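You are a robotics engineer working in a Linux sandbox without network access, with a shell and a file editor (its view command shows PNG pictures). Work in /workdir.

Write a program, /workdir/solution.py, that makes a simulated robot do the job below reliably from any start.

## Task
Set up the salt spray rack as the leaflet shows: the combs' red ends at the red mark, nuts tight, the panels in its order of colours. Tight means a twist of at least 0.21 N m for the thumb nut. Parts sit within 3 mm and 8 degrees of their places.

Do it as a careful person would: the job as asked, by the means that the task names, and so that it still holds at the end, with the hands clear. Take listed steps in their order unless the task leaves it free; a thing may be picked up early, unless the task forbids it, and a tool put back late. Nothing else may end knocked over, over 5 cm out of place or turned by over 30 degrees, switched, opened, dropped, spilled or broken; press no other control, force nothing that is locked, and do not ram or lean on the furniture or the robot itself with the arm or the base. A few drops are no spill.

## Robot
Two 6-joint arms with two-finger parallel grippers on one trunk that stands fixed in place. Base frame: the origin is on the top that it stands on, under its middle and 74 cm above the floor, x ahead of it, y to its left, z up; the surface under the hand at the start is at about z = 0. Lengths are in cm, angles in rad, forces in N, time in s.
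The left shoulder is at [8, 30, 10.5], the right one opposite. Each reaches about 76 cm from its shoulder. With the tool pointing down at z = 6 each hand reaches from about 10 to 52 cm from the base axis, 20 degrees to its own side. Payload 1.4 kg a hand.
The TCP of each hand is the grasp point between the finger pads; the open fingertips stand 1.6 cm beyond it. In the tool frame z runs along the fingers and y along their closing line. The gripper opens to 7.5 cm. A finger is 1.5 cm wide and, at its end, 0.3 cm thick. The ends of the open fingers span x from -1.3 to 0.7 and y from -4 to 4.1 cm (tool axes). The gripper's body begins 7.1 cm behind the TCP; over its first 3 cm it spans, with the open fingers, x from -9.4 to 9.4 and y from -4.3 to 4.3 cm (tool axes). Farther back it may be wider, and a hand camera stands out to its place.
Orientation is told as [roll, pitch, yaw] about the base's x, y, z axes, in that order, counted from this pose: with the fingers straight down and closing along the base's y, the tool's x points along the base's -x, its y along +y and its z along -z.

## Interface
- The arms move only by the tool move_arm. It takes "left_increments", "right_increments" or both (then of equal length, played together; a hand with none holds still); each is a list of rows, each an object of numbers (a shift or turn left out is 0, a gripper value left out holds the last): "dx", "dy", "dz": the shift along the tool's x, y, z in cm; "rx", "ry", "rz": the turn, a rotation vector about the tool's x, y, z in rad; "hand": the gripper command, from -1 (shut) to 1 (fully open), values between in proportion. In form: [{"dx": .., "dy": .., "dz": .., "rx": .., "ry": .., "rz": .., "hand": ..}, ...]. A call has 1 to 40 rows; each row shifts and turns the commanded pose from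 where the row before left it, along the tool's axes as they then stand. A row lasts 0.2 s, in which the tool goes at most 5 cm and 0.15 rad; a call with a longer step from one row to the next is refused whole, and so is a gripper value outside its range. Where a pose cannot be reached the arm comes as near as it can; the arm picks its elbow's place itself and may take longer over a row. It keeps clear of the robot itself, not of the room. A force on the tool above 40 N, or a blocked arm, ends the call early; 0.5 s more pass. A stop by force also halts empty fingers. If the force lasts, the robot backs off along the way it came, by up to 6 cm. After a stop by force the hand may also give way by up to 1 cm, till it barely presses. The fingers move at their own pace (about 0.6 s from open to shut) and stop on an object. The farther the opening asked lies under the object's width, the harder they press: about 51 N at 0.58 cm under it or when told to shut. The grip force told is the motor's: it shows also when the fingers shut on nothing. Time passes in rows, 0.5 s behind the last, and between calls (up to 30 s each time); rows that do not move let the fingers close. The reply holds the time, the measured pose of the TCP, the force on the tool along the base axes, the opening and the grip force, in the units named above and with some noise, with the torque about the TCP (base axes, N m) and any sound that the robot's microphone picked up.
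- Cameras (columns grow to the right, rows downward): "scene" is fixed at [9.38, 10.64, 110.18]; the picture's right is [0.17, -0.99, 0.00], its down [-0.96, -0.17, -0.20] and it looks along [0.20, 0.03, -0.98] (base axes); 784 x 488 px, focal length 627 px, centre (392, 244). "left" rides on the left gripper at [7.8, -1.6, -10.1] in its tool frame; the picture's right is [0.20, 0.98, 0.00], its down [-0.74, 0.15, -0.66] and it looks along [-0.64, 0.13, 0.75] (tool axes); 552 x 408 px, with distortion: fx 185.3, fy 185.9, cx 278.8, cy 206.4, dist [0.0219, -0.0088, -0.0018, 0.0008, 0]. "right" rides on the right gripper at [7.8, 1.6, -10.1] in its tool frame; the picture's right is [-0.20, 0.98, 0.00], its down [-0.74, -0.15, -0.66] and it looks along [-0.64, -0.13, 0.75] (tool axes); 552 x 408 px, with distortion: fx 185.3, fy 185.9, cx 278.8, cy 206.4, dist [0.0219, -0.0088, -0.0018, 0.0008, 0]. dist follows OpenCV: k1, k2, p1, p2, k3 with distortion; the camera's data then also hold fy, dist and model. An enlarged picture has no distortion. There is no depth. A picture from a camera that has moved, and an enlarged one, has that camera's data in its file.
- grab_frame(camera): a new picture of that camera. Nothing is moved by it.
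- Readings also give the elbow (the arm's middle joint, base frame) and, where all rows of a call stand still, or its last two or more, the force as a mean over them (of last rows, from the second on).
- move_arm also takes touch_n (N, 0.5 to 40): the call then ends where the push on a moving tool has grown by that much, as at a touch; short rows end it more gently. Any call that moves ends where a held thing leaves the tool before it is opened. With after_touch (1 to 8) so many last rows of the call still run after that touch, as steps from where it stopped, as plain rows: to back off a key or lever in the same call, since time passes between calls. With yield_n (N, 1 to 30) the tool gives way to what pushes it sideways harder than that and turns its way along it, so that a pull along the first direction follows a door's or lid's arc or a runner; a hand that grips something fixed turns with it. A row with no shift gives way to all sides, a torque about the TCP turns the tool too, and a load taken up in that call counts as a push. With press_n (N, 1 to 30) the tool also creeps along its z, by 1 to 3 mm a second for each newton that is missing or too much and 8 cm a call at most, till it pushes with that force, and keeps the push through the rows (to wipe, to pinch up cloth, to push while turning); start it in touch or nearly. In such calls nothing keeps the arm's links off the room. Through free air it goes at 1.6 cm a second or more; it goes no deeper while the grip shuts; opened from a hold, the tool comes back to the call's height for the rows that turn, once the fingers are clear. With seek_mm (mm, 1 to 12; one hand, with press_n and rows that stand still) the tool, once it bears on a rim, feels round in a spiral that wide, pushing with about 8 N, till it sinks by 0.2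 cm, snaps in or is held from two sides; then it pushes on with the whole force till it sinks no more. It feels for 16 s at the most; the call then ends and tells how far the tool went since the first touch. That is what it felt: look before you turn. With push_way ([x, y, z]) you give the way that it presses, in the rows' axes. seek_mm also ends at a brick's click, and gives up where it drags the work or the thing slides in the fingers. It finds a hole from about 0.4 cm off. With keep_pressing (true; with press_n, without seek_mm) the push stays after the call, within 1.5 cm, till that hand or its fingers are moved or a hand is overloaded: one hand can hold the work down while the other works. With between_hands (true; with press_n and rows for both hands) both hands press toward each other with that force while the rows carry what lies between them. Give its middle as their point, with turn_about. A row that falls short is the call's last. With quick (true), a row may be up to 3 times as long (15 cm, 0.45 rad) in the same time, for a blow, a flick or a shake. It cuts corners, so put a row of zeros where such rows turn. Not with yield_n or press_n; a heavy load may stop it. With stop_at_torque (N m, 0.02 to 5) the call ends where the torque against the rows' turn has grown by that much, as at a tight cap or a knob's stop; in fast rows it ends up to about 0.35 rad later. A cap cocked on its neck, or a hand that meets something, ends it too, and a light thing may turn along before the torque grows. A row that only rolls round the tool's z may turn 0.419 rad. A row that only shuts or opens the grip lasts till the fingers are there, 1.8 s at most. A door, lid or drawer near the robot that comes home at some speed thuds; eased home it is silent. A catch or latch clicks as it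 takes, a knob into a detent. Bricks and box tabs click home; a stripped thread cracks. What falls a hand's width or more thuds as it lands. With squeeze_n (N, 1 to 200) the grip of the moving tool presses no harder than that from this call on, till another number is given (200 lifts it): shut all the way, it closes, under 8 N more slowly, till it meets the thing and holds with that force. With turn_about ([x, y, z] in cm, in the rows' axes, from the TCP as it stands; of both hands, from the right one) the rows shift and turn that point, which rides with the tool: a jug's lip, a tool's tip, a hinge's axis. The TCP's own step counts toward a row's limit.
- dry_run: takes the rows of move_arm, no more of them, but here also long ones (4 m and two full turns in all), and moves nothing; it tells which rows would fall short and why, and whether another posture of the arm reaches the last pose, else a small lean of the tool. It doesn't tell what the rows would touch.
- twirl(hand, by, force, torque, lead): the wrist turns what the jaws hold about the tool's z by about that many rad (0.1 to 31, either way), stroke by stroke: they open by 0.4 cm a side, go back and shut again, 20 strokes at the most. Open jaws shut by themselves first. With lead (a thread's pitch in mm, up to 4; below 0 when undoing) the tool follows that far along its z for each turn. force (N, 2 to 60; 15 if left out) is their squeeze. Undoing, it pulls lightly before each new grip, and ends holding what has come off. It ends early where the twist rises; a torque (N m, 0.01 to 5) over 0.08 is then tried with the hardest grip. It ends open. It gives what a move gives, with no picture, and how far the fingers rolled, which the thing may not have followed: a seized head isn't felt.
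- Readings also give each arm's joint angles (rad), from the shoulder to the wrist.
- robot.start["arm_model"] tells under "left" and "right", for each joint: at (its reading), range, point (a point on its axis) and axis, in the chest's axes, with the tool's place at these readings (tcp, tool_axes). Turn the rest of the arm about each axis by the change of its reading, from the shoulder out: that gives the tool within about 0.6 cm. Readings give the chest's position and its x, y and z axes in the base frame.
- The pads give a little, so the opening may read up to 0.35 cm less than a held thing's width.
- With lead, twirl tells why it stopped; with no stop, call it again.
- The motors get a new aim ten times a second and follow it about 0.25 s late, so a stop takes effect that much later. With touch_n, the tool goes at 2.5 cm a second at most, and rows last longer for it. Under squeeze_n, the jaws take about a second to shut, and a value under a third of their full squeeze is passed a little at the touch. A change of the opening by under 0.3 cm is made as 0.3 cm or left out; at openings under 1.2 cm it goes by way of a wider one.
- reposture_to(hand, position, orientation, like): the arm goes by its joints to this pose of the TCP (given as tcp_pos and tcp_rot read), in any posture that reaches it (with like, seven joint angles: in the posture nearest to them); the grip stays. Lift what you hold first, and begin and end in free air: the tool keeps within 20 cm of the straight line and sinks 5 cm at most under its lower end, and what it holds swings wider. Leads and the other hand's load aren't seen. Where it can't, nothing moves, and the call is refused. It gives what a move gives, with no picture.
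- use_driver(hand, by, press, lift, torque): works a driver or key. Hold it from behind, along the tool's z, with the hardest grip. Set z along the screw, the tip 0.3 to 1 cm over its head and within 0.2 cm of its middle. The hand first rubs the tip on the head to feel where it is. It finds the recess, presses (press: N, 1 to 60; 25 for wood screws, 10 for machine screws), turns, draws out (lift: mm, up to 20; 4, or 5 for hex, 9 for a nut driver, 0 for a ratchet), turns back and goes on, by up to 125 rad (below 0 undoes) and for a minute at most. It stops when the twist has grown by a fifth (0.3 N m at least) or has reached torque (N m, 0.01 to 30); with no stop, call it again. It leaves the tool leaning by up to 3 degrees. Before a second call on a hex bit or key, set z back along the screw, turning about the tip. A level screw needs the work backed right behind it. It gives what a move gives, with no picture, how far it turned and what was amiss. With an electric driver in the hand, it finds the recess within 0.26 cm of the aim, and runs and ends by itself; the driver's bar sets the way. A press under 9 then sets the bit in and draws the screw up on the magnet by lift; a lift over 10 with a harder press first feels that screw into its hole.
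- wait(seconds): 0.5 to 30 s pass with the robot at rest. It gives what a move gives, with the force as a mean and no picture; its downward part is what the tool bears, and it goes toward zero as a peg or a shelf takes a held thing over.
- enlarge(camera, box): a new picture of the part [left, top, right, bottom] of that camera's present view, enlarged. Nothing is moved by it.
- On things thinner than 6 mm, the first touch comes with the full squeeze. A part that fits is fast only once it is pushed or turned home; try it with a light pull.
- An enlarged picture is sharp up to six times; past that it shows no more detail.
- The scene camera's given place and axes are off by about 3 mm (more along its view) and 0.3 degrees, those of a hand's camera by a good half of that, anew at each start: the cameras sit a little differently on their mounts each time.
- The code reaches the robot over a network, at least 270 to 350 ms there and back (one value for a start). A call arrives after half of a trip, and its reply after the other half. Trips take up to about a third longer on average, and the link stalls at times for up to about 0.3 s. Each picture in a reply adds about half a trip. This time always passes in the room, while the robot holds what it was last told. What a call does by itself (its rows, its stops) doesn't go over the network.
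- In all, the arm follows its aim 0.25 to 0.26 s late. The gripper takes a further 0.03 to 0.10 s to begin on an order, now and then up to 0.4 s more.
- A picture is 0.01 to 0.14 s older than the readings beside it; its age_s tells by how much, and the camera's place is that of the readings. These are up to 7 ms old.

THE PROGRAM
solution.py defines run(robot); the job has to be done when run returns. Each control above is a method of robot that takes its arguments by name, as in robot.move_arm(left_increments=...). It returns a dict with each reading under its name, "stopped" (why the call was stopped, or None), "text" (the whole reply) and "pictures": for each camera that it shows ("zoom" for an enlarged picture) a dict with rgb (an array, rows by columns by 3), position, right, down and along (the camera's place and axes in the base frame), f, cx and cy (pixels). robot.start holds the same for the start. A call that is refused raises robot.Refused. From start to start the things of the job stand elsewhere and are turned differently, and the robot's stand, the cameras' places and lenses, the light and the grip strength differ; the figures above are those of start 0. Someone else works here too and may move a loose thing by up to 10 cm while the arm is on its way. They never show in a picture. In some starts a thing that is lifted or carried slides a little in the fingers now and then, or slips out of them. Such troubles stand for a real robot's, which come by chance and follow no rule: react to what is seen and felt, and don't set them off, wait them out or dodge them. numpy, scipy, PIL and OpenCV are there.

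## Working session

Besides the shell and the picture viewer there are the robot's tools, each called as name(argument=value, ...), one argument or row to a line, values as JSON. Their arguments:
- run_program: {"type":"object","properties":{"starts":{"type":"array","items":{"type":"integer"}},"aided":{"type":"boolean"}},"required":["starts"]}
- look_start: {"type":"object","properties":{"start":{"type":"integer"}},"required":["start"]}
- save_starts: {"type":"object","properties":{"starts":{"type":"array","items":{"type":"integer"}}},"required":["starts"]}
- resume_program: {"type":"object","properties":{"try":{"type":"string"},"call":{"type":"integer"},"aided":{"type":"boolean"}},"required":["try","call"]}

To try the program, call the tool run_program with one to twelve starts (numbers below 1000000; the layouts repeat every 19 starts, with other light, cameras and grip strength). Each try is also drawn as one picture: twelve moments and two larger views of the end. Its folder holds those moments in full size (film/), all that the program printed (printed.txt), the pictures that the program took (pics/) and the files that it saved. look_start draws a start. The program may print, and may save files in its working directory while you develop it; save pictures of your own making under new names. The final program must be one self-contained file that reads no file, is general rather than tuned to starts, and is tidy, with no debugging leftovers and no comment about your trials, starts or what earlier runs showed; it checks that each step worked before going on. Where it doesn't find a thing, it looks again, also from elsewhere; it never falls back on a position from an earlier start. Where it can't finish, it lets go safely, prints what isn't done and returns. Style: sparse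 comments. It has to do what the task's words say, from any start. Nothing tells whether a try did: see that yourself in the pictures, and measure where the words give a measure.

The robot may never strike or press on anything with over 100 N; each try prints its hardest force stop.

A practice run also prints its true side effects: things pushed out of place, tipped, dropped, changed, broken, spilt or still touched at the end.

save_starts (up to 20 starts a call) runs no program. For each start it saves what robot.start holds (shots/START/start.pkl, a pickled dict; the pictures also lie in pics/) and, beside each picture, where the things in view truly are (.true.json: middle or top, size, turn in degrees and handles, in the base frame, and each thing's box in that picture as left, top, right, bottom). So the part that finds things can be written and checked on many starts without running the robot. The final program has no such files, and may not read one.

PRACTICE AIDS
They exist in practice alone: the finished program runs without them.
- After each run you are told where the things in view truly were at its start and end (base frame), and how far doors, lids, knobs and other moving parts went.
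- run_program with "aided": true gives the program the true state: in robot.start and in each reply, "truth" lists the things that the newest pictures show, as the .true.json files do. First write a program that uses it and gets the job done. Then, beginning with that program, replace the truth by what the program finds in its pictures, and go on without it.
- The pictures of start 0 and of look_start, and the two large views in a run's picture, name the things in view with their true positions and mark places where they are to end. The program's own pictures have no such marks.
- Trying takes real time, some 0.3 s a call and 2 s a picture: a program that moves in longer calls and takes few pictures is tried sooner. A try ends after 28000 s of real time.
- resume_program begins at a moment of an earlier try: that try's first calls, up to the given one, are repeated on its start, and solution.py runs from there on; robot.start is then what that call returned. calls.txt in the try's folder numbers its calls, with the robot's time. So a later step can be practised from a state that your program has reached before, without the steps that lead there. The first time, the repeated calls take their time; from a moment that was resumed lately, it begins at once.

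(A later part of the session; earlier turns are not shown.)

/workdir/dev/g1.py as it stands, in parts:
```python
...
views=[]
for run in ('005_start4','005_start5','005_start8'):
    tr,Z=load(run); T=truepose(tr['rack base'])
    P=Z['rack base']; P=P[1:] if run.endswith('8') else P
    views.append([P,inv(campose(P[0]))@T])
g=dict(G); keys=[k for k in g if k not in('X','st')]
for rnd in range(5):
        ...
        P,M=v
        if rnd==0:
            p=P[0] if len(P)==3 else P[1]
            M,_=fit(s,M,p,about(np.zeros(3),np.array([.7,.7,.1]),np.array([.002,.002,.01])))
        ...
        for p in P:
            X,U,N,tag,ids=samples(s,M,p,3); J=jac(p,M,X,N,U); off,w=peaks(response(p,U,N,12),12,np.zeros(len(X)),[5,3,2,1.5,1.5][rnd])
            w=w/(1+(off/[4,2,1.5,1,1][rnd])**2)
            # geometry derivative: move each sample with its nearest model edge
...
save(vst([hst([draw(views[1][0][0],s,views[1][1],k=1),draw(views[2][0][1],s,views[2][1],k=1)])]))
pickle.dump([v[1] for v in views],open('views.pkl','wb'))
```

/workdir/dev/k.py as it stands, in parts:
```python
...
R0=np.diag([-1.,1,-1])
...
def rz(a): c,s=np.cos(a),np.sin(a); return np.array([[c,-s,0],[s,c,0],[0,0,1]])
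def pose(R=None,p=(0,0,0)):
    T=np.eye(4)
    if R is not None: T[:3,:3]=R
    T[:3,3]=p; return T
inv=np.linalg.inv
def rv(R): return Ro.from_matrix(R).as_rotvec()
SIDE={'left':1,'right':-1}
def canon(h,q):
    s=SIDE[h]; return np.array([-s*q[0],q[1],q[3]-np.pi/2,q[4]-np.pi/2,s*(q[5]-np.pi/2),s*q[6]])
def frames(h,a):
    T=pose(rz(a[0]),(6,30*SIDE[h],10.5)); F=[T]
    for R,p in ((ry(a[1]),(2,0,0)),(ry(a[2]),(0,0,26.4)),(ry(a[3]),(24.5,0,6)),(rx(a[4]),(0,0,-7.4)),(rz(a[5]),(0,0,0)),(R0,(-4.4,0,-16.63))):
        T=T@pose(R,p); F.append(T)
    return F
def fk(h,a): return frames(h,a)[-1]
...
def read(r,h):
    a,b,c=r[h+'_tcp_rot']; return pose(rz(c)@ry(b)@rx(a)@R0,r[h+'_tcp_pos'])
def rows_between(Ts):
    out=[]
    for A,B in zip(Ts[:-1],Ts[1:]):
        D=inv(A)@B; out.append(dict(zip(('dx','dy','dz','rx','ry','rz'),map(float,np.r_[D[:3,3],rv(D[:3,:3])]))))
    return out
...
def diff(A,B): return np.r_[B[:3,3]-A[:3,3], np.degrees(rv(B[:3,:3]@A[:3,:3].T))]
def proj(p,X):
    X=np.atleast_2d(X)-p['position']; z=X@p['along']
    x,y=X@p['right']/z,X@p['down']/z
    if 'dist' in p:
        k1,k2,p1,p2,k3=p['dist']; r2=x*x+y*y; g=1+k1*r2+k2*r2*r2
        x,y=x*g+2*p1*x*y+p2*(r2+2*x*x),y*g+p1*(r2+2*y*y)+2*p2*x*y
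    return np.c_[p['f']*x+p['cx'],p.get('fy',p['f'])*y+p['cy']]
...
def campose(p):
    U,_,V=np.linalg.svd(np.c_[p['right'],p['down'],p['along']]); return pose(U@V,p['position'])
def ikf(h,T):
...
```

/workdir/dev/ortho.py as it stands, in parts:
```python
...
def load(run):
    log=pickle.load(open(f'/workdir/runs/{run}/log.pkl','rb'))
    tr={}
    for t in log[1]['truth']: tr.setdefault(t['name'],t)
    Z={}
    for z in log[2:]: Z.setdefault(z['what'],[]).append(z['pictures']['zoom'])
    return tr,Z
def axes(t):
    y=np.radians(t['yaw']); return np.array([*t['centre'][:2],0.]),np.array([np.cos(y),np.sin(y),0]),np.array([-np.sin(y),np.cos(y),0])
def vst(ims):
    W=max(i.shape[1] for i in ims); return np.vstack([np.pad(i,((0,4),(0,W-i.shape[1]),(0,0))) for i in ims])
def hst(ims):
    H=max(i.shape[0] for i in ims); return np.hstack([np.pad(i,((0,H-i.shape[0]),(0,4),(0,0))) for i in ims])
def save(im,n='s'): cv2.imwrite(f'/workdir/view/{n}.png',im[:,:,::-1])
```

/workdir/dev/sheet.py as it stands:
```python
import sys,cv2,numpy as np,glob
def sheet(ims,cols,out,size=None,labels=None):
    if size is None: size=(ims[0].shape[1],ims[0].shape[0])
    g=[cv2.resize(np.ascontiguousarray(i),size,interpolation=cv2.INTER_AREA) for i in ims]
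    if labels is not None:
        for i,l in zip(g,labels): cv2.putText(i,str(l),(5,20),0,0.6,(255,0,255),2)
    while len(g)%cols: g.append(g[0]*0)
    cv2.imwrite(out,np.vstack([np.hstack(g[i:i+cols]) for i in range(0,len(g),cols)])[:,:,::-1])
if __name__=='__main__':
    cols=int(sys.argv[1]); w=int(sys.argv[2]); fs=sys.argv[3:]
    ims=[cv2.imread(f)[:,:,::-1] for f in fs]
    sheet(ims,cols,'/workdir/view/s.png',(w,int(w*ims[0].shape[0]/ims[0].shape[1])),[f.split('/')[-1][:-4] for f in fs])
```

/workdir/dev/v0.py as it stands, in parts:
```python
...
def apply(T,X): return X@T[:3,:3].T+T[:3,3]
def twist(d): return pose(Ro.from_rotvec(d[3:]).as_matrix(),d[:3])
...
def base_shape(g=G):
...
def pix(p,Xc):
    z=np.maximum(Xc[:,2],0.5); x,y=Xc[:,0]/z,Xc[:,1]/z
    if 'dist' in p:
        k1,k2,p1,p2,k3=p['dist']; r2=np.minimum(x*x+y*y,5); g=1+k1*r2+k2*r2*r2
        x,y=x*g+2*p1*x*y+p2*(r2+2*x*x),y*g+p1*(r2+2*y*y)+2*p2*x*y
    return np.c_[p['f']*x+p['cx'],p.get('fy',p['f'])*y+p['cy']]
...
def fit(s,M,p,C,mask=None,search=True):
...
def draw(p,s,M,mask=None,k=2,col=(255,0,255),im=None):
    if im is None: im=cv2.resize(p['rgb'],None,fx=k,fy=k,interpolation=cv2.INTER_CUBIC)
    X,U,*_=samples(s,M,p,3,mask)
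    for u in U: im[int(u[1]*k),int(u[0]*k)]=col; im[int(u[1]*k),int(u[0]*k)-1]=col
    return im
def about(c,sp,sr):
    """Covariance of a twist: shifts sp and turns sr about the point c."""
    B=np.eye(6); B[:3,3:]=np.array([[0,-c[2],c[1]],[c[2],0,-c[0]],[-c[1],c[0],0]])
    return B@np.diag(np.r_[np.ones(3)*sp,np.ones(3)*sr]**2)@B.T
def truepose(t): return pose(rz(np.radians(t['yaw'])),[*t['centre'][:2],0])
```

View /workdir/view/s.png

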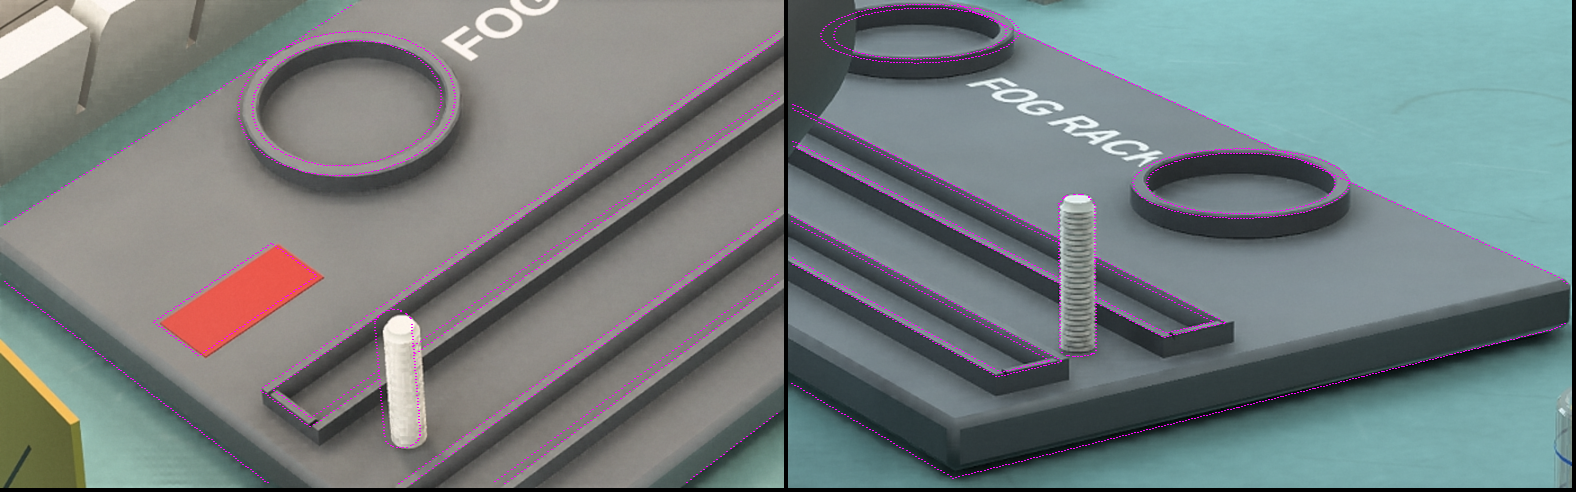

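```bash
cd /workdir/dev && cat > g2.py <<'EOF'
from v0 import *
from ortho import load,vst,hst,save,axes
from scipy.optimize import least_squares
D={r:load('005_start'+r) for r in '458'}
def P(r,i): return D[r][1]['rack base'][i]
O,ex,ey=axes(D['4'][0]['rack base'])
def o4(x,y): return proj(P('4',1),O+ex*(x/47-17)+ey*(9.3-(y-948)/47)+[0,0,1.2])[0]
obs=[]
def add(r,i,expr,u): obs.append((r,i,expr,np.array(u,float)))
for e,u in [('mx0,my1,h',(77,1241)),('mx1,my1,h',(246,1238)),('mx1,my0,h',(247,1313)),('mx0,my0,h',(78,1315)),('-gL,g1+go,h+gh',(73,1407)),('-gL,g1-go,h+gh',(74,1499)),('gL,g1+go,h+gh',(1525,1392)),('gL,g1-go,h+gh',(1526,1484)),('gL,g2+go,h+gh',(1527,1601)),('-rx,ry,h+rh',(441,1137)),('rx,ry,h+rh',(1149.5,1129.5)),('-sx,sy,4.9',(126,1526)),('sx,sy,4.9',(1469,1512)),('-sx,sy,h',(151,1561)),('sx,sy,h',(1450,1547))]: add('4',1,e,o4(*u))
for e,u in [('mx0,my1,h',(161,323)),('mx1,my1,h',(278,245)),('mx1,my0,h',(324,278)),('mx0,my0,h',(206,357)),('-rx,ry,h+rh',(352,105.5)),('-sx,sy,4.9',(401,325)),('-sx,sy,h',(409,436)),('-gL,g1+go,h+gh',(263,391)),('-gL,g1-go,h+gh',(320,433)),('-gL,g1-go,h',(321,445))]: add('5',0,e,u)
for e,u in [('sx,sy,4.9',(594,192)),('sx,sy,h',(586,310)),('gL,g1+go,h+gh',(527,213)),('gL,g2+go,h+gh',(676,293)),('gL,g2-go,h+gh',(736,323)),('rx,ry,h+rh',(123,256))]: add('5',2,e,u)
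for e,u in [('sx,sy,4.9',(290,200)),('sx,sy,h',(290,346)),('gL,g2-go,h+gh',(212,373)),('gL,g2+go,h+gh',(280,360)),('gL,g1-go,h+gh',(379,336)),('gL,g1+go,h+gh',(446,323)),('gL,g1-go,h',(379,357)),('rx,ry,h+rh',(452,184.5)),('16.15,-8.45,h-0.1',(169,423)),('16.15,8.45,h-0.1',(780,280)),('16.15,-8.45,0.05',(169,467)),('16.15,8.45,0.05',(780,322))]: add('8',2,e,u)
g=dict(G,gL=15.3); keys='h gh go gL g1 g2 rx ry rh sx sy mx0 mx1 my0 my1'.split()
M0={r:inv(campose(P(r,1)))@truepose(D[r][0]['rack base']) for r in '458'}
def f(x):
    gg=dict(zip(keys,x[18:])); out=[]
    for r,i,e,u in obs:
        k='458'.index(r); out.append(pix(P(r,i),apply(M0[r]@twist(x[6*k:6*k+6]),np.array([eval(e,gg)])))[0]-u)
    return np.r_[np.ravel(out),x[:18]/([.7,.7,.5,.005,.005,.01]*3)]
x=least_squares(f,np.r_[np.zeros(18),[g[k] for k in keys]]); print(np.std(x.fun),np.abs(x.fun).max(),dict(zip(keys,np.round(x.x[18:],3).tolist()))); print(x.x[:18].reshape(3,6))
Ms={r:M0[r]@twist(x.x[6*k:6*k+6]) for k,r in enumerate('458')}
pickle.dump(Ms,open('views.pkl','wb'))
g.update(zip(keys,x.x[18:])); g['gl']=g['gL']-0.2; g['gi']=g['go']-0.2; s=base_shape(g)
save(vst([hst([draw(P('5',0),s,Ms['5'],k=1),draw(P('8',2),s,Ms['8'],k=1)])]))
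EOF
python3 g2.py
```

```text
1.2759819486734507 4.29330437116036 {'h': 1.307, 'gh': 0.447, 'go': 0.933, 'gL': 15.507, 'g1': -1.588, 'g2': -6.036, 'rx': 7.574, 'ry': 5.087, 'rh': 0.476, 'sx': 13.93, 'sy': -3.805, 'mx0': -15.437, 'mx1': -11.816, 'my0': 1.478, 'my1': 3.086}
[[-0.021  0.38  -0.96  -0.004 -0.     0.011]
 [ 0.547  0.844 -1.125 -0.001  0.004 -0.001]
 [-2.008  0.204 -0.198  0.003 -0.004  0.008]]
```

View /workdir/view/s.png

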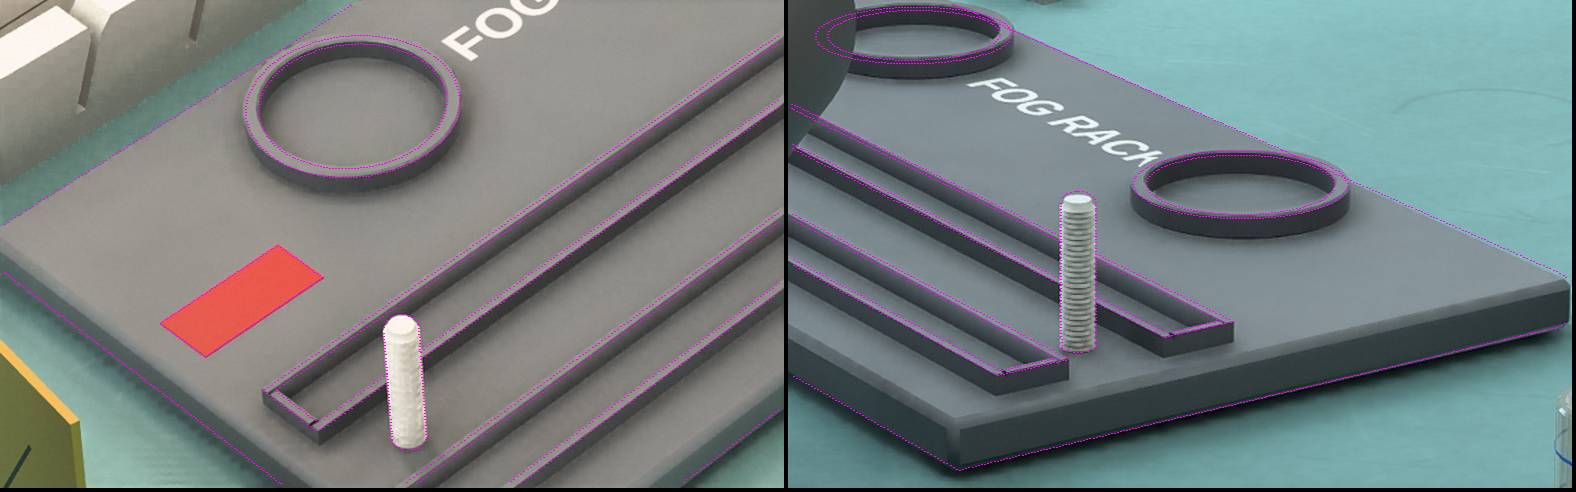

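```bash
cd /workdir/dev && sed -i "s/^G=dict.*/G=dict(h=1.25,ch=0.15,gh=0.45,gi=0.72,go=0.92,gl=15.15,g1=-1.57,g2=-5.97,rx=7.5,ry=5.05,ri=2.3,ro=2.62,rh=0.48,sx=13.8,sy=-3.77,sr=0.39,st=4.9,mx0=-15.3,mx1=-11.7,my0=1.46,my1=3.06,X=16.2,Y=8.5)/" v0.py && python3 - <<'EOF'
s=open('g1.py').read()
a=s.index("        if rnd==0:\n"); b=s.index("        v[1]=M")
s=s[:a]+s[b:]
s=s.replace("views.append([P,inv(campose(P[0]))@T])","M=pickle.load(open('views.pkl','rb'))[run[-1]]; M[:3,3]*=0.99; views.append([P,M])").replace("('X','st')","('rx','st')").replace("pickle.dump([v[1] for v in views],open('views.pkl','wb'))","").replace("[5,3,2,1.5,1.5]","[2.5,2,1.5,1.5,1.5]").replace("[4,2,1.5,1,1]","[2,1.5,1,1,1]")
open('g1.py','w').write(s)
EOF
python3 g1.py
cat > a4.py <<'EOF'
from v0 import *
from sheet import sheet
s=base_shape(); out={}; ims=[]
for run in ('007_start10','007_start3'):
    log=pickle.load(open(f'../runs/{run}/log.pkl','rb'))
    B=truepose([t for t in log[0]['truth'] if t['name']=='rack base'][0])
    for h in SIDE:
        HE=inv(read(log[0],h))@campose(log[0]['pictures'][h])
        L=[r for r in log[3:] if r['h']==h]
        st=np.array([r['pic']['pictures'][h]['rgb'].mean(2) for r in L]); mask=cv2.dilate(cv2.morphologyEx((np.percentile(st,85,axis=0)<125).astype(np.uint8),cv2.MORPH_OPEN,np.ones((3,3))),np.ones((7,7)))>0; mask[:160]=0
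        R=[]
        for r in L:
            p=r['pic']['pictures'][h]; C=campose(p); T=C@inv(HE); M=inv(C)@B
            c=apply(inv(B),T[:3,3])
            M,I=fit(s,M,p,about(c,0.6,0.05),mask); M,I=fit(s,M,p,about(c,0.1,0.005),mask)
            Tt=B@inv(M)@inv(HE); R.append(dict(a=ikf(h,T),T=T,Tt=Tt,q=I['q'],A=I['A'],M=M,HE=HE,B=B,dither='dither' in r,dirn=np.sign(r['cmd']-r['prev']),cmd=r['cmd']))
            if len(R)%12==1: ims.append(draw(p,s,M,mask,k=1))
            del p['F'],p['C']
        out[run,h]=R
        D=np.array([np.r_[inv(r['T'])[:3,:3]@(r['Tt'][:3,3]-r['T'][:3,3]),np.degrees(rv((inv(r['T'])@r['Tt'])[:3,:3]))] for r in R]); q=np.array([r['q'] for r in R])
        print(run,h,np.round(np.sort(q)[::5],2),'\n',np.median(D,0),D[q>0.4].std(0))
pickle.dump(out,open('cal.pkl','wb')); sheet(ims[:6],3,'../view/s.png')
EOF
time python3 a4.py
```

```text
1.585202286509253
1.155529249930535
0.8463096106967711
0.797538905092808
0.7214458848944721
{'h': 1.359, 'ch': 0.29, 'gh': 0.335, 'gi': 0.749, 'go': 0.944, 'gl': 15.172, 'g1': -1.489, 'g2': -5.896, 'rx': 7.5, 'ry': 5.082, 'ri': 2.298, 'ro': 2.647, 'rh': 0.498, 'sx': 13.792, 'sy': -3.752, 'sr': 0.402, 'st': 4.9, 'mx0': -15.312, 'mx1': -11.699, 'my0': 1.468, 'my1': 3.089, 'X': 16.213, 'Y': 8.572}
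007_start10 left [0.72 0.78 0.8  0.81 0.83 0.86 0.89 0.96] 
 [0.915 0.911 0.277 0.144 4.254 1.325] [1.026 1.071 0.322 4.115 1.823 1.173]
007_start10 right [0.75 0.81 0.84 0.87 0.89 0.91 0.95 0.96] 
 [ 0.279 -0.174  0.258  0.378  0.868  2.118] [0.372 0.425 0.212 1.119 1.195 0.35 ]
007_start3 left [0.79 0.82 0.84 0.86 0.89 0.91 0.93 0.96] 
 [ 1.107  0.687  0.069 -1.608  3.088 -4.139] [0.728 0.804 0.188 2.607 1.877 0.794]
007_start3 right [0.71 0.76 0.82 0.84 0.85 0.87 0.89 0.95] 
 [ 0.371  0.52   0.229 -1.332  0.611  0.289] [0.354 0.482 0.283 0.95  1.041 0.258]
real	0m18.795s
user	0m31.910s
sys	0m1.590s
```

View /workdir/view/s.png

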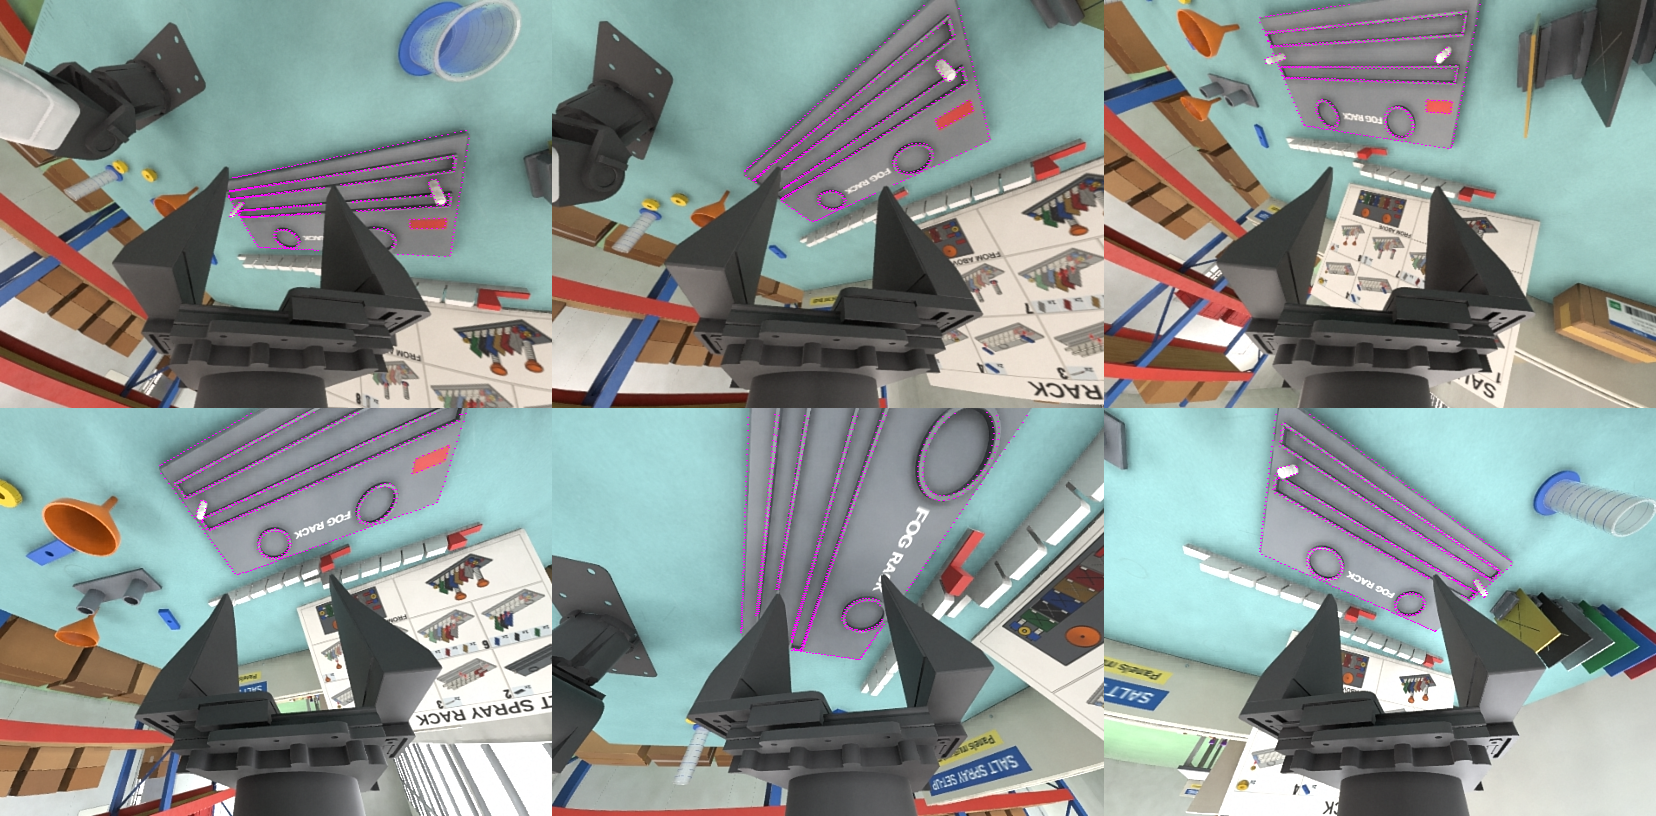

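```bash
cd /workdir/dev && cat > a5.py <<'EOF'
from v0 import *
from scipy.optimize import least_squares
cal=pickle.load(open('cal.pkl','rb'))
def torques(h,a):
    F=frames(h,a); m=[0,1.3,1.0,0.4,0.35,0.8]
    c=[np.zeros(3),(0,0,13),(12,0,5.5),(2,0,-4),(0,0,-3),(0,0,-9)]
    P=[apply(F[i],np.array(c[i],float)) for i in range(6)]; ax=[2,1,1,1,0,2]
    return np.array([sum(np.cross(P[k]-F[j][:3,3],[0,0,-9.81*m[k]])@F[j][:3,ax[j]] for k in range(j,6))/100 for j in range(6)])
def model(x,h,r,use):
    a=r['a']; d=x[:6].copy()
    if 'g' in use: d+=x[16:22]*r['tau']*0.01
    if 's' in use: d+=x[22:28]*a
    if 'b' in use: d+=x[28:34]*np.tanh(r['tau']/0.05)
    if 'd' in use: d+=x[34:40]*r['dirn']*(not r['dither'])
    if 'm' in use: X=pose(Ro.from_rotvec([x[40],x[41],0]).as_matrix()); X[:3,3]=(np.eye(3)-X[:3,:3])@[6,30*SIDE[h],0]
    else: X=np.eye(4)
    return X@fk(h,a+d)@twist(x[6:12]*('h' in use))
def res(x,h,R,use):
    out=[]
    for r in R:
        Tt=r['B']@pose(rz(x[15]),x[12:15])@inv(r['B'])@r['Tt']
        D=diff(model(x,h,r,use),Tt); out.append(D)
    return np.array(out)
if __name__=='__main__':
  for (run,h),R in cal.items():
    for r in R: r['tau']=torques(h,r['a'])
    print(run,h)
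    for use in ('h','hg','hgs','hgb','hgd','hgm'):
        sig=np.r_[[.1]*6,[.3]*3,[.02]*3,[.5]*3,.02,[3]*6,[.1]*6,[.05]*12,.05,.05]
        o=least_squares(lambda x:np.r_[(res(x,h,R,use)/[.05,.05,.05,.15,.15,.15]).ravel(),x/sig],np.zeros(42),loss='soft_l1',x_scale=sig,max_nfev=12); x=o.x
        e=res(x,h,R,use); print(' ',use,np.round(o.cost),1.48*np.median(np.abs(e),0))
        if use=='hg': print('    off',np.degrees(x[:6]),'he',x[6:9],np.degrees(x[9:12]),'\n    base',x[12:15],np.degrees(x[15]),'g',x[16:22])
        if use=='hgs': print('    ',x[22:28])
        if use=='hgb': print('    ',np.degrees(x[28:34]))
        if use=='hgd': print('    ',np.degrees(x[34:40]))
EOF
time python3 a5.py
```

```text
007_start10 left
  h 716.0 [0.152 0.223 0.346 0.681 0.8   0.39 ]
  hg 705.0 [0.14  0.197 0.322 0.696 0.732 0.387]
    off [ 1.62   0.495 -3.195  4.378 -0.138 -2.331] he [-0.152 -0.091  0.549] [-0.089  0.289  0.186] 
    base [-0.368 -0.407 -0.662] 0.6391021730834526 g [0.    0.058 1.077 0.169 1.953 0.   ]
  hgs 645.0 [0.123 0.203 0.281 0.75  0.499 0.443]
     [-0.023 -0.043  0.02   0.02  -0.011  0.008]
  hgb 732.0 [0.162 0.229 0.32  0.611 0.748 0.495]
     [ 0.     0.411 -0.3    0.889 -0.107  0.   ]
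  hgd 699.0 [0.131 0.208 0.301 0.649 0.696 0.509]
     [-0.069  0.196  0.285  0.074 -0.098  0.153]
  hgm 696.0 [0.147 0.233 0.324 0.672 0.592 0.447]
007_start10 right
  h 339.0 [0.114 0.105 0.128 0.39  0.381 0.236]
  hg 338.0 [0.115 0.115 0.118 0.41  0.383 0.221]
    off [ 0.056  0.175 -0.178  1.117 -0.868 -2.001] he [-0.105 -0.034 -0.033] [-0.183 -0.112  0.113] 
    base [-0.04  -0.09   0.279] 0.034483816373092606 g [-0.     0.005  0.071  0.132 -0.361  0.   ]
  hgs 327.0 [0.114 0.102 0.128 0.428 0.41  0.189]
     [-0.009  0.033  0.001  0.015 -0.008 -0.001]
  hgb 336.0 [0.112 0.109 0.134 0.397 0.438 0.22 ]
     [-0.     0.206  0.105  0.365  0.006  0.   ]
  hgd 315.0 [0.094 0.087 0.099 0.378 0.311 0.177]
     [-0.219 -0.079 -0.008  0.003 -0.104 -0.015]
  hgm 308.0 [0.109 0.088 0.109 0.364 0.385 0.127]
007_start3 left
  h 433.0 [0.113 0.17  0.129 0.725 0.536 0.333]
  hg 421.0 [0.115 0.191 0.138 0.599 0.403 0.344]
    off [ 1.058  0.644 -0.218  2.63   1.576  3.677] he [0.125 0.074 0.158] [-0.288 -0.242 -0.208] 
    base [-0.133 -0.312 -0.373] 0.8067126468148921 g [-0.    -0.039  0.241  0.868  1.379  0.   ]
  hgs 393.0 [0.124 0.167 0.187 0.526 0.367 0.268]
     [-0.011  0.066  0.009  0.038 -0.007  0.001]
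  hgb 417.0 [0.111 0.201 0.139 0.529 0.39  0.354]
     [-0.     0.444  0.168  1.825  0.071  0.   ]
  hgd 406.0 [0.12  0.16  0.127 0.562 0.405 0.224]
     [-0.202  0.043 -0.036 -0.106  0.097 -0.024]
  hgm 374.0 [0.082 0.146 0.185 0.436 0.359 0.329]
007_start3 right
  h 240.0 [0.082 0.075 0.156 0.27  0.48  0.174]
  hg 229.0 [0.07  0.053 0.124 0.265 0.475 0.178]
    off [-0.071  0.822 -1.456  0.237  1.529 -0.255] he [ 0.087  0.066 -0.128] [-0.33   0.102 -0.062] 
    base [-0.476  0.211  0.234] 0.060608514727205604 g [ 0.     0.075  0.24   0.16  -0.082  0.   ]
  hgs 208.0 [0.064 0.049 0.073 0.291 0.405 0.214]
     [-0.013  0.016  0.006  0.026 -0.026 -0.001]
  hgb 229.0 [0.072 0.052 0.125 0.252 0.47  0.178]
     [-0.     0.16  -0.284  0.051 -0.048  0.   ]
  hgd 211.0 [0.064 0.057 0.114 0.259 0.474 0.159]
     [-0.147 -0.036 -0.069  0.027 -0.083 -0.073]
  hgm 207.0 [0.067 0.053 0.118 0.307 0.297 0.162]
real	0m50.126s
user	1m7.314s
sys	0m0.214s
```

```bash
cd /workdir/dev && cat > a6.py <<'EOF'
from a5 import *
R=cal['007_start10','left']; h='left'
for r in sorted(R,key=lambda r:r['a'][1])[::2]:
    C=inv(r['A']); 
    print(np.round(r['a'],2),np.round(np.degrees(ikf(h,r['Tt'])-r['a']),1),np.round(diff(r['T'],r['Tt']),2),round(r['q'],2),np.round(np.degrees(np.sqrt(np.diag(C)[3:])).max(),2))
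EOF
python3 a6.py; python3 -c "import matplotlib; print(matplotlib.__version__)"
```

```text
[-0.94 -0.32  0.24 -0.36 -0.05 -0.51] [ 2.6  2.4 -1.5  5.2 -0.9 -3.8] [ 0.13  1.64 -0.61  5.01  3.05 -1.17] 0.85 0.98
[-1.02 -0.28  0.54 -0.9   0.1  -0.81] [ 3.1  1.9 -0.2  3.6 -1.8 -4.4] [ 0.53  1.71 -1.5   5.3   2.34 -1.53] 0.72 0.63
[-0.75 -0.11  0.28 -0.45 -0.15  0.29] [ 2.7  3.  -1.4  3.9 -0.8 -4.1] [ 0.28  1.5  -0.7   3.28  3.49 -1.45] 0.93 0.77
[-0.97  0.04 -0.01 -0.35 -0.14 -1.54] [ 0.8  2.4 -2.3  5.9  1.1 -2.7] [-0.01  1.44 -0.68  5.65  1.74 -1.55] 0.81 0.82
[-0.96  0.06  0.03 -0.63 -0.34  1.09] [ 0.6  5.7 -7.7  9.6  1.3 -1.5] [ 0.57  0.54 -0.74  6.84  2.64 -0.06] 0.87 1.14
[-0.63  0.11 -0.18 -0.41 -0.31  0.42] [ 1.7  3.5 -3.2  5.4 -0.8 -3.3] [ 0.22  1.14 -0.95  3.21  3.5  -1.47] 0.86 0.76
[-0.94  0.14 -0.2  -0.08  0.03  1.53] [ 0.9  6.  -7.9  9.   1.2 -0.9] [ 0.36  0.93 -0.03  6.46  3.23  0.05] 0.76 0.91
[-1.25  0.14 -0.09 -0.53  0.12  1.53] [  2.    6.7 -10.2  12.2  -0.6  -1.3] [ 0.97  1.15 -0.49  8.28  3.    0.66] 0.83 1.1
[-0.87  0.17 -0.25 -0.41 -0.12  0.64] [ 1.6  4.4 -5.1  7.1 -0.1 -3. ] [ 0.5   1.31 -0.88  5.25  3.01 -1.18] 0.79 0.64
[-1.03  0.2  -0.12 -0.5  -0.06  0.88] [ 1.5  5.  -6.4  8.3  0.6 -2.3] [ 0.78  1.3  -0.75  6.56  2.41 -0.36] 0.8 0.7
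[-1.39  0.27 -0.23 -0.5   0.38 -0.6 ] [ 2.4  4.5 -5.7  8.3 -1.2 -3.6] [ 1.38  1.29 -0.74  8.19  1.47 -1.06] 0.86 0.82
[-1.11  0.35 -0.21 -0.49 -0.28  0.56] [ 2.3  3.8 -4.2  7.3 -0.8 -3.4] [ 0.96  1.65 -0.81  5.33  2.63 -1.06] 0.89 0.57
[-1.08  0.41 -0.24 -0.4   0.15 -0.65] [ 1.7  2.2 -1.4  4.5  0.  -3.3] [ 0.59  1.76 -0.84  5.46  2.27 -1.47] 0.79 0.61
[-1.11  0.44 -0.29 -0.66  0.34 -0.4 ] [ 1.6  3.4 -3.5  5.4 -0.1 -3.4] [ 0.94  1.37 -1.17  6.35  1.79 -1.34] 0.82 0.52
[-1.19  0.45 -0.48 -0.13  0.03 -0.49] [ 1.9  2.7 -2.8  6.1  0.2 -3.3] [ 0.86  1.89 -0.41  5.87  1.88 -1.31] 0.8 0.76
[-1.09  0.51 -0.44 -0.28  0.17 -0.05] [ 2.   1.8 -0.5  3.6 -0.2 -3.6] [ 0.77  1.95 -0.91  5.    2.29 -1.51] 0.82 0.64
[-0.93  0.57 -0.79 -0.15 -0.05 -1.15] [ 0.3  1.7 -1.9  5.   1.2 -2.6] [-0.17  1.37 -0.77  4.94  1.26 -1.76] 0.8 0.69
[-1.19  0.65 -0.74 -0.19  0.02  0.69] [  2.3  14.2 -25.5  18.8  -1.3  -2.4] [ 1.26  1.13 -0.18  6.53  3.61 -0.26] 0.78 0.59Traceback (most recent call last):
  File "<string>", line 1, in <module>
    import matplotlib; print(matplotlib.__version__)
    ^^^^^^^^^^^^^^^^^
ModuleNotFoundError: No module named 'matplotlib'
```

```bash
cd /workdir/dev && cat > a6.py <<'EOF'
from a5 import *
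def res2(x,h,R,use):
    out=[]
    for r in R:
        Mp=inv(model(x,h,r,use)@r['HE'])@r['B']@pose(rz(x[15]),x[12:15])
        D=inv(r['M'])@Mp; out.append(r['L'].T@np.r_[D[:3,3],rv(D[:3,:3])])
    return np.array(out)
if __name__=='__main__':
 for (run,h),R in cal.items():
    for r in R: r['tau']=torques(h,r['a']); r['L']=np.linalg.cholesky(r['A']+np.eye(6)*1e-6)
    print(run,h)
    for use in ('h','hg','hgs','hgb','hgd','hgm','hgdm'):
        sig=np.r_[[.1]*6,[.3]*3,[.02]*3,[.5]*3,.02,[3]*6,[.1]*6,[.05]*12,.05,.05]
        o=least_squares(lambda x:np.r_[res2(x,h,R,use).ravel(),x/sig],np.zeros(42),loss='soft_l1',x_scale=sig,max_nfev=12); x=o.x
        e=res(x,h,R,use); print(' ',use,np.round(o.cost),1.48*np.median(np.abs(e),0))
        if use=='hgdm': print('    off',np.degrees(x[:6]),'he',x[6:9],np.degrees(x[9:12]),'\n    base',x[12:15],np.degrees(x[15]),'g',x[16:22],'\n    d',np.degrees(x[34:42]))
EOF
python3 a6.py
```

```text
007_start10 left
  h 380.0 [0.262 0.311 0.402 0.58  0.859 0.345]
  hg 760.0 [0.482 0.402 0.517 1.265 1.404 0.416]
  hgs 512.0 [0.122 0.39  0.411 0.996 0.725 0.361]
  hgb 642.0 [0.123 0.461 0.426 1.046 0.952 0.38 ]
  hgd 503.0 [0.171 0.392 0.363 0.545 0.839 0.305]
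  hgm 389.0 [0.15  0.312 0.382 0.716 0.725 0.339]
  hgdm 868.0 [0.646 0.425 0.475 1.262 2.26  0.585]
    off [ 1.122  0.293  0.63   2.101  0.76  -2.547] he [-0.016 -0.003 -0.003] [0.039 0.004 0.106] 
    base [ 0.019 -0.041 -0.015] 0.14987449568063588 g [ 0.    -0.064  0.381  0.213 -0.048 -0.   ] 
    d [-0.053 -0.15  -0.153  0.002  0.032 -0.07   0.046  0.03 ]
007_start10 right
  h 240.0 [0.241 0.115 0.172 0.321 1.095 0.157]
  hg 226.0 [0.207 0.124 0.182 0.323 1.026 0.151]
  hgs 211.0 [0.186 0.143 0.165 0.43  0.898 0.153]
  hgb 247.0 [0.205 0.108 0.225 0.324 1.16  0.152]
  hgd 258.0 [0.173 0.09  0.265 0.406 0.963 0.146]
  hgm 194.0 [0.124 0.116 0.159 0.358 0.513 0.14 ]
  hgdm 247.0 [0.146 0.093 0.258 0.325 0.841 0.156]
    off [-0.731  0.533 -0.143  1.02  -0.167 -1.595] he [-0.056  0.011  0.002] [-0.068 -0.123  0.051] 
    base [-0.011 -0.051  0.004] -0.0882075324783386 g [ 0.    -0.011  0.027  0.5   -0.128  0.   ] 
    d [-0.139  0.079 -0.03  -0.021 -0.102 -0.141 -0.306 -0.08 ]
007_start3 left
  h 698.0 [0.176 0.3   0.161 1.3   0.548 0.378]
  hg 496.0 [0.197 0.23  0.174 0.941 0.726 0.351]
  hgs 671.0 [0.167 0.265 0.224 1.112 0.56  0.301]
  hgb 405.0 [0.291 0.258 0.163 0.658 1.05  0.313]
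  hgd 638.0 [0.16  0.257 0.16  1.055 0.557 0.301]
  hgm 272.0 [0.128 0.171 0.159 0.572 0.5   0.307]
  hgdm 701.0 [0.22  0.219 0.146 0.987 0.574 0.344]
    off [1.641 0.476 0.099 2.415 1.07  2.498] he [ 0.005  0.032 -0.007] [-0.102  0.069 -0.136] 
    base [ 0.025 -0.036 -0.03 ] 0.04320727588045407 g [-0.     0.039  0.06   0.259 -0.075 -0.   ] 
    d [-0.012 -0.121 -0.053 -0.021  0.181 -0.226  0.174 -0.253]
007_start3 right
  h 250.0 [0.372 0.103 0.216 0.367 1.097 0.15 ]
  hg 211.0 [0.238 0.074 0.179 0.449 0.863 0.185]
  hgs 239.0 [0.239 0.06  0.192 0.37  0.721 0.156]
  hgb 255.0 [0.294 0.072 0.198 0.4   0.831 0.173]
  hgd 256.0 [0.289 0.139 0.228 0.27  0.796 0.127]
  hgm 175.0 [0.09  0.076 0.174 0.282 0.608 0.154]
  hgdm 114.0 [0.082 0.089 0.239 0.222 0.457 0.09 ]
    off [-0.641  0.536  0.769 -0.553  2.48  -0.349] he [ 0.042  0.026 -0.011] [-0.14   0.147 -0.015] 
    base [-0.347  0.044  0.141] -0.29204386157350853 g [ 0.     0.049 -0.087  0.292  1.204 -0.   ] 
    d [-0.17  -0.046 -0.    -0.031 -0.11  -0.092 -0.202 -0.922]
```

```bash
cd /workdir/dev && cat > a7.py <<'EOF'
from a6 import *
def gn(f,sig,n=5):
    x=np.zeros(len(sig))
    for it in range(n):
        r=f(x); w=1/(1+(r**2).sum(1)/max(1e-6,2*np.median((r**2).sum(1)))) if it>1 else np.ones(len(r)); W=np.repeat(w,r.shape[1])
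        if it<3: J=np.stack([(f(x+np.eye(len(x))[k]*sig[k]*1e-3)-r).ravel()*1e3 for k in range(len(x))],1)
        x=x+sig*np.linalg.solve((J*W[:,None]).T@J+np.eye(len(x)),-(J*W[:,None]).T@r.ravel()-x/sig)
    return x,f(x)
if __name__=='__main__':
 for (run,h),R in cal.items():
    for r in R: r['tau']=torques(h,r['a']); r['L']=np.linalg.cholesky(r['A']+np.eye(6)*1e-6)
    print(run,h)
    for use in ('h','hg','hgs','hgb','hgd','hgm','hgdm'):
        sig=np.r_[[.1]*6,[.3]*3,[.02]*3,[.5]*3,.02,[3]*6,[.1]*6,[.05]*12,.05,.05]
        x,r=gn(lambda x:res2(x,h,R,use),sig)
        e=res(x,h,R,use); print(' ',use,np.round(np.median((r**2).sum(1)),2),1.48*np.median(np.abs(e),0))
        if use=='hgdm': print('    off',np.degrees(x[:6]),'he',x[6:9],np.degrees(x[9:12]),'\n    base',x[12:15],np.degrees(x[15]),'g',x[16:22],'\n    d',np.degrees(x[34:42]))
EOF
python3 a7.py
```

```text
007_start10 left
  h 31.24 [0.339 0.235 0.435 0.993 1.116 0.319]
  hg 25.0 [0.319 0.265 0.423 1.108 0.982 0.314]
  hgs 24.42 [0.367 0.263 0.394 0.689 1.094 0.336]
  hgb 24.36 [0.318 0.262 0.423 1.117 1.002 0.313]
  hgd 18.37 [0.354 0.328 0.388 1.125 0.907 0.245]
  hgm 24.71 [0.184 0.212 0.449 0.857 0.831 0.367]
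  hgdm 15.58 [0.164 0.265 0.456 0.928 0.661 0.276]
    off [ 1.815 -0.414 -1.205  5.493 -0.792 -1.149] he [-0.31  -0.095  0.289] [-0.038  0.062  0.15 ] 
    base [-0.38  -0.78   0.704] 1.9047760401844618 g [0.    0.059 0.366 0.01  0.537 0.   ] 
    d [-0.167 -0.143 -0.045 -0.121 -0.106 -0.023  0.336 -0.826]
007_start10 right
  h 20.21 [0.214 0.125 0.18  0.317 1.02  0.174]
  hg 19.05 [0.202 0.147 0.153 0.445 0.854 0.167]
  hgs 16.37 [0.183 0.176 0.203 0.512 0.996 0.172]
  hgb 16.14 [0.183 0.163 0.137 0.452 0.87  0.174]
  hgd 15.91 [0.213 0.135 0.132 0.48  0.983 0.152]
  hgm 14.84 [0.114 0.127 0.117 0.348 0.673 0.15 ]
  hgdm 7.3 [0.132 0.098 0.108 0.269 0.712 0.133]
    off [-0.506  0.59  -1.159  1.847 -0.197 -2.179] he [-0.155  0.021  0.191] [ 0.042 -0.044  0.062] 
    base [ 0.115 -0.439  0.591] -0.5185358844527637 g [0.    0.086 0.256 0.538 1.516 0.   ] 
    d [-0.166  0.037  0.004 -0.027 -0.099 -0.068  0.244 -1.444]
007_start3 left
  h 22.57 [0.362 0.202 0.154 0.789 1.065 0.288]
  hg 17.47 [0.316 0.203 0.186 0.783 0.979 0.276]
  hgs 18.99 [0.301 0.154 0.191 0.718 1.169 0.281]
  hgb 19.14 [0.308 0.208 0.181 0.809 1.051 0.281]
  hgd 10.94 [0.291 0.217 0.178 0.729 0.955 0.243]
  hgm 14.64 [0.081 0.221 0.192 0.598 0.554 0.292]
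  hgdm 8.34 [0.088 0.206 0.173 0.506 0.451 0.204]
    off [ 1.132  0.818 -3.096  4.527  1.104  4.328] he [ 0.156  0.05  -0.381] [ 0.151 -0.118 -0.23 ] 
    base [-0.033 -0.916  1.009] 1.4411302609869507 g [ 0.    -0.04   0.754 -0.488  0.448  0.   ] 
    d [-0.17  -0.083 -0.076 -0.048 -0.073 -0.097  0.033 -1.156]
007_start3 right
  h 18.48 [0.207 0.09  0.19  0.322 0.766 0.182]
  hg 17.23 [0.209 0.099 0.2   0.482 0.758 0.177]
  hgs 17.88 [0.198 0.11  0.14  0.382 0.772 0.152]
  hgb 15.13 [0.202 0.095 0.188 0.449 0.746 0.157]
  hgd 8.18 [0.257 0.073 0.218 0.439 0.769 0.119]
  hgm 12.15 [0.126 0.101 0.165 0.298 0.744 0.158]
  hgdm 4.64 [0.088 0.055 0.214 0.268 0.574 0.104]
    off [-0.598  0.927 -0.315 -0.11   2.39  -0.302] he [ 0.039  0.028 -0.001] [-0.151  0.165 -0.021] 
    base [-0.43   0.086  0.373] -0.2511459884716663 g [0.    0.025 0.043 0.215 0.795 0.   ] 
    d [-0.158 -0.049 -0.026 -0.025 -0.115 -0.089 -0.039 -1.03 ]
```

```bash
cd /workdir/dev && cat > e4.py <<'EOF'
def run(robot):
    r=robot.start; rng=np.random.default_rng(1); log=[]; cmd={}
    def joints(r,h):
        a=canon(h,r[h+'_joint angles']); T=read(r,h)
        J=np.stack([diff(fk(h,a),fk(h,a+np.eye(6)[k]*1e-5))/1e-5 for k in range(6)],1)/np.array([.012]*3+[.05]*3)[:,None]
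        return a+np.linalg.solve(J.T@J+np.eye(6)/0.001**2,J.T@(diff(fk(h,a),T)/([.012]*3+[.05]*3)))
    def play(seq):
        nonlocal r
        r=robot.move_arm(**{h+'_increments':rows_between([fk(h,x) for x in [cmd[h]]+seq[h]]) for h in SIDE})
        for h in SIDE: cmd[h]=seq[h][-1]
        if r['stopped']: print(r['stopped'])
        return {h:joints(r,h) for h in SIDE}
    for P in ([0,0.4,-0.27,-0.25,0,0.3],[-0.3,-0.1,0.2,-0.4,0.1,-0.8]):
        P=np.array(P); Ps={h:P*[SIDE[h],1,1,1,1,1] for h in SIDE}
        for h in SIDE:
            T=fk(h,Ps[h]); e=Ro.from_matrix(T[:3,:3]@R0).as_euler('xyz')
            r=robot.reposture_to(hand=h,position=list(map(float,T[:3,3])),orientation=list(map(float,e))); cmd[h]=Ps[h]
        d=np.radians([0.35,0.8,0.9,0.8,0.75,0.8])
        for mode in ('slow','fast','recentre','small'):
            sg=np.array([1,1,-1,1,-1,1])*rng.choice([-1,1])
            for i in range(9):
                t=np.radians(rng.uniform(-.3,.3,6)); back=np.radians(0.5 if mode=='small' else 1.0)
                b=t-sg*(d+back); f=t+sg*d
                s={'slow':[b,b]+[b+(f-b)*k/5 for k in (2,3,4,5)],'fast':[b,b,f],'recentre':[b,b,(b+f)/2,f,f,f,t],'small':[b,b,(b+f)/2,f]}[mode]
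                a=play({h:[Ps[h]+x for x in s] for h in SIDE})
                log.append((mode,P,sg,{h:a[h]-Ps[h]-t for h in SIDE}))
        for n in (1,2):
          for amp in (0.8,1.0,1.2,1.4,1.6,1.9,2.2):
            for sgn in (1,1,-1,-1):
                sg=np.array([1,1,-1,1,-1,1])*sgn; a0=a
                a=play({h:[a0[h]]+[a0[h]+sg*d*amp]*n+[a0[h]] for h in SIDE})
                log.append(('pulse',P,(n,amp,sg),{h:a[h]-a0[h] for h in SIDE}))
    pickle.dump(log,open('log.pkl','wb'))
EOF
cat k.py e4.py > ../solution.py
```

```text
(no output)
```

run_program(
  starts=[13],
)

```text
start 13: the program ran to its end; ended at 310 s after 188 calls; force stops 0; side effects: none; picture: runs/008_start13/film.png
truly, at the start (base frame, cm): rack base middle [32.1, -20.1, 2.5], turned -88.0 degrees; slotted comb middle [43.9, -1.8, 1.6], turned -88.0 degrees; clamp bar middle [39.0, -44.4, 0.5], turned 99.0 degrees; slotted comb middle [46.2, -35.5, 1.6], turned -88.0 degrees; clamp bar middle [18.6, -25.9, 0.5], turned -178.0 degrees; silver test panel middle [20.0, 10.6, 5.6], turned -108.0 degrees; red test panel middle [23.7, 22.0, 5.6], turned -108.0 degrees; gold test panel middle [17.6, 2.9, 5.6], turned -108.0 degrees; blue test panel middle [22.5, 18.2, 5.6], turned -108.0 degrees; black test panel middle [18.9, 7.1, 5.6], turned -108.0 degrees; green test panel middle [21.3, 14.4, 5.6], turned -108.0 degrees; fog cylinder middle [45.3, -62.9, 5.0], turned 73.0 degrees; fog funnel middle [28.5, -47.6, 3.9], turned 165.0 degrees; fog cylinder middle [17.4, -67.9, 5.0], turned 136.0 degrees; fog funnel middle [16.2, -52.4, 3.9], turned -94.0 degrees; thumb nut middle [9.8, -52.6, 0.8], turned 91.0 degrees
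truly, at the end (base frame, cm): rack base middle [32.1, -20.1, 2.5], turned -88.0 degrees; slotted comb middle [43.9, -1.8, 1.6], turned -88.0 degrees; clamp bar middle [39.0, -44.4, 0.5], turned 99.0 degrees; slotted comb middle [46.2, -35.5, 1.6], turned -88.0 degrees; clamp bar middle [18.6, -25.9, 0.5], turned -178.0 degrees; silver test panel middle [20.0, 10.6, 5.6], turned -108.0 degrees; red test panel middle [23.7, 22.0, 5.6], turned -108.0 degrees; gold test panel middle [17.6, 2.9, 5.6], turned -108.0 degrees; blue test panel middle [22.5, 18.2, 5.6], turned -108.0 degrees; black test panel middle [18.9, 7.1, 5.6], turned -108.0 degrees; green test panel middle [21.3, 14.4, 5.6], turned -108.0 degrees; fog cylinder middle [45.3, -62.9, 5.0], turned 73.0 degrees; fog funnel middle [28.5, -47.6, 3.9], turned 165.0 degrees; fog cylinder middle [17.4, -67.9, 5.0], turned 136.0 degrees; fog funnel middle [16.2, -52.4, 3.9], turned -94.0 degrees; thumb nut middle [9.8, -52.6, 0.8], turned 91.0 degrees
```

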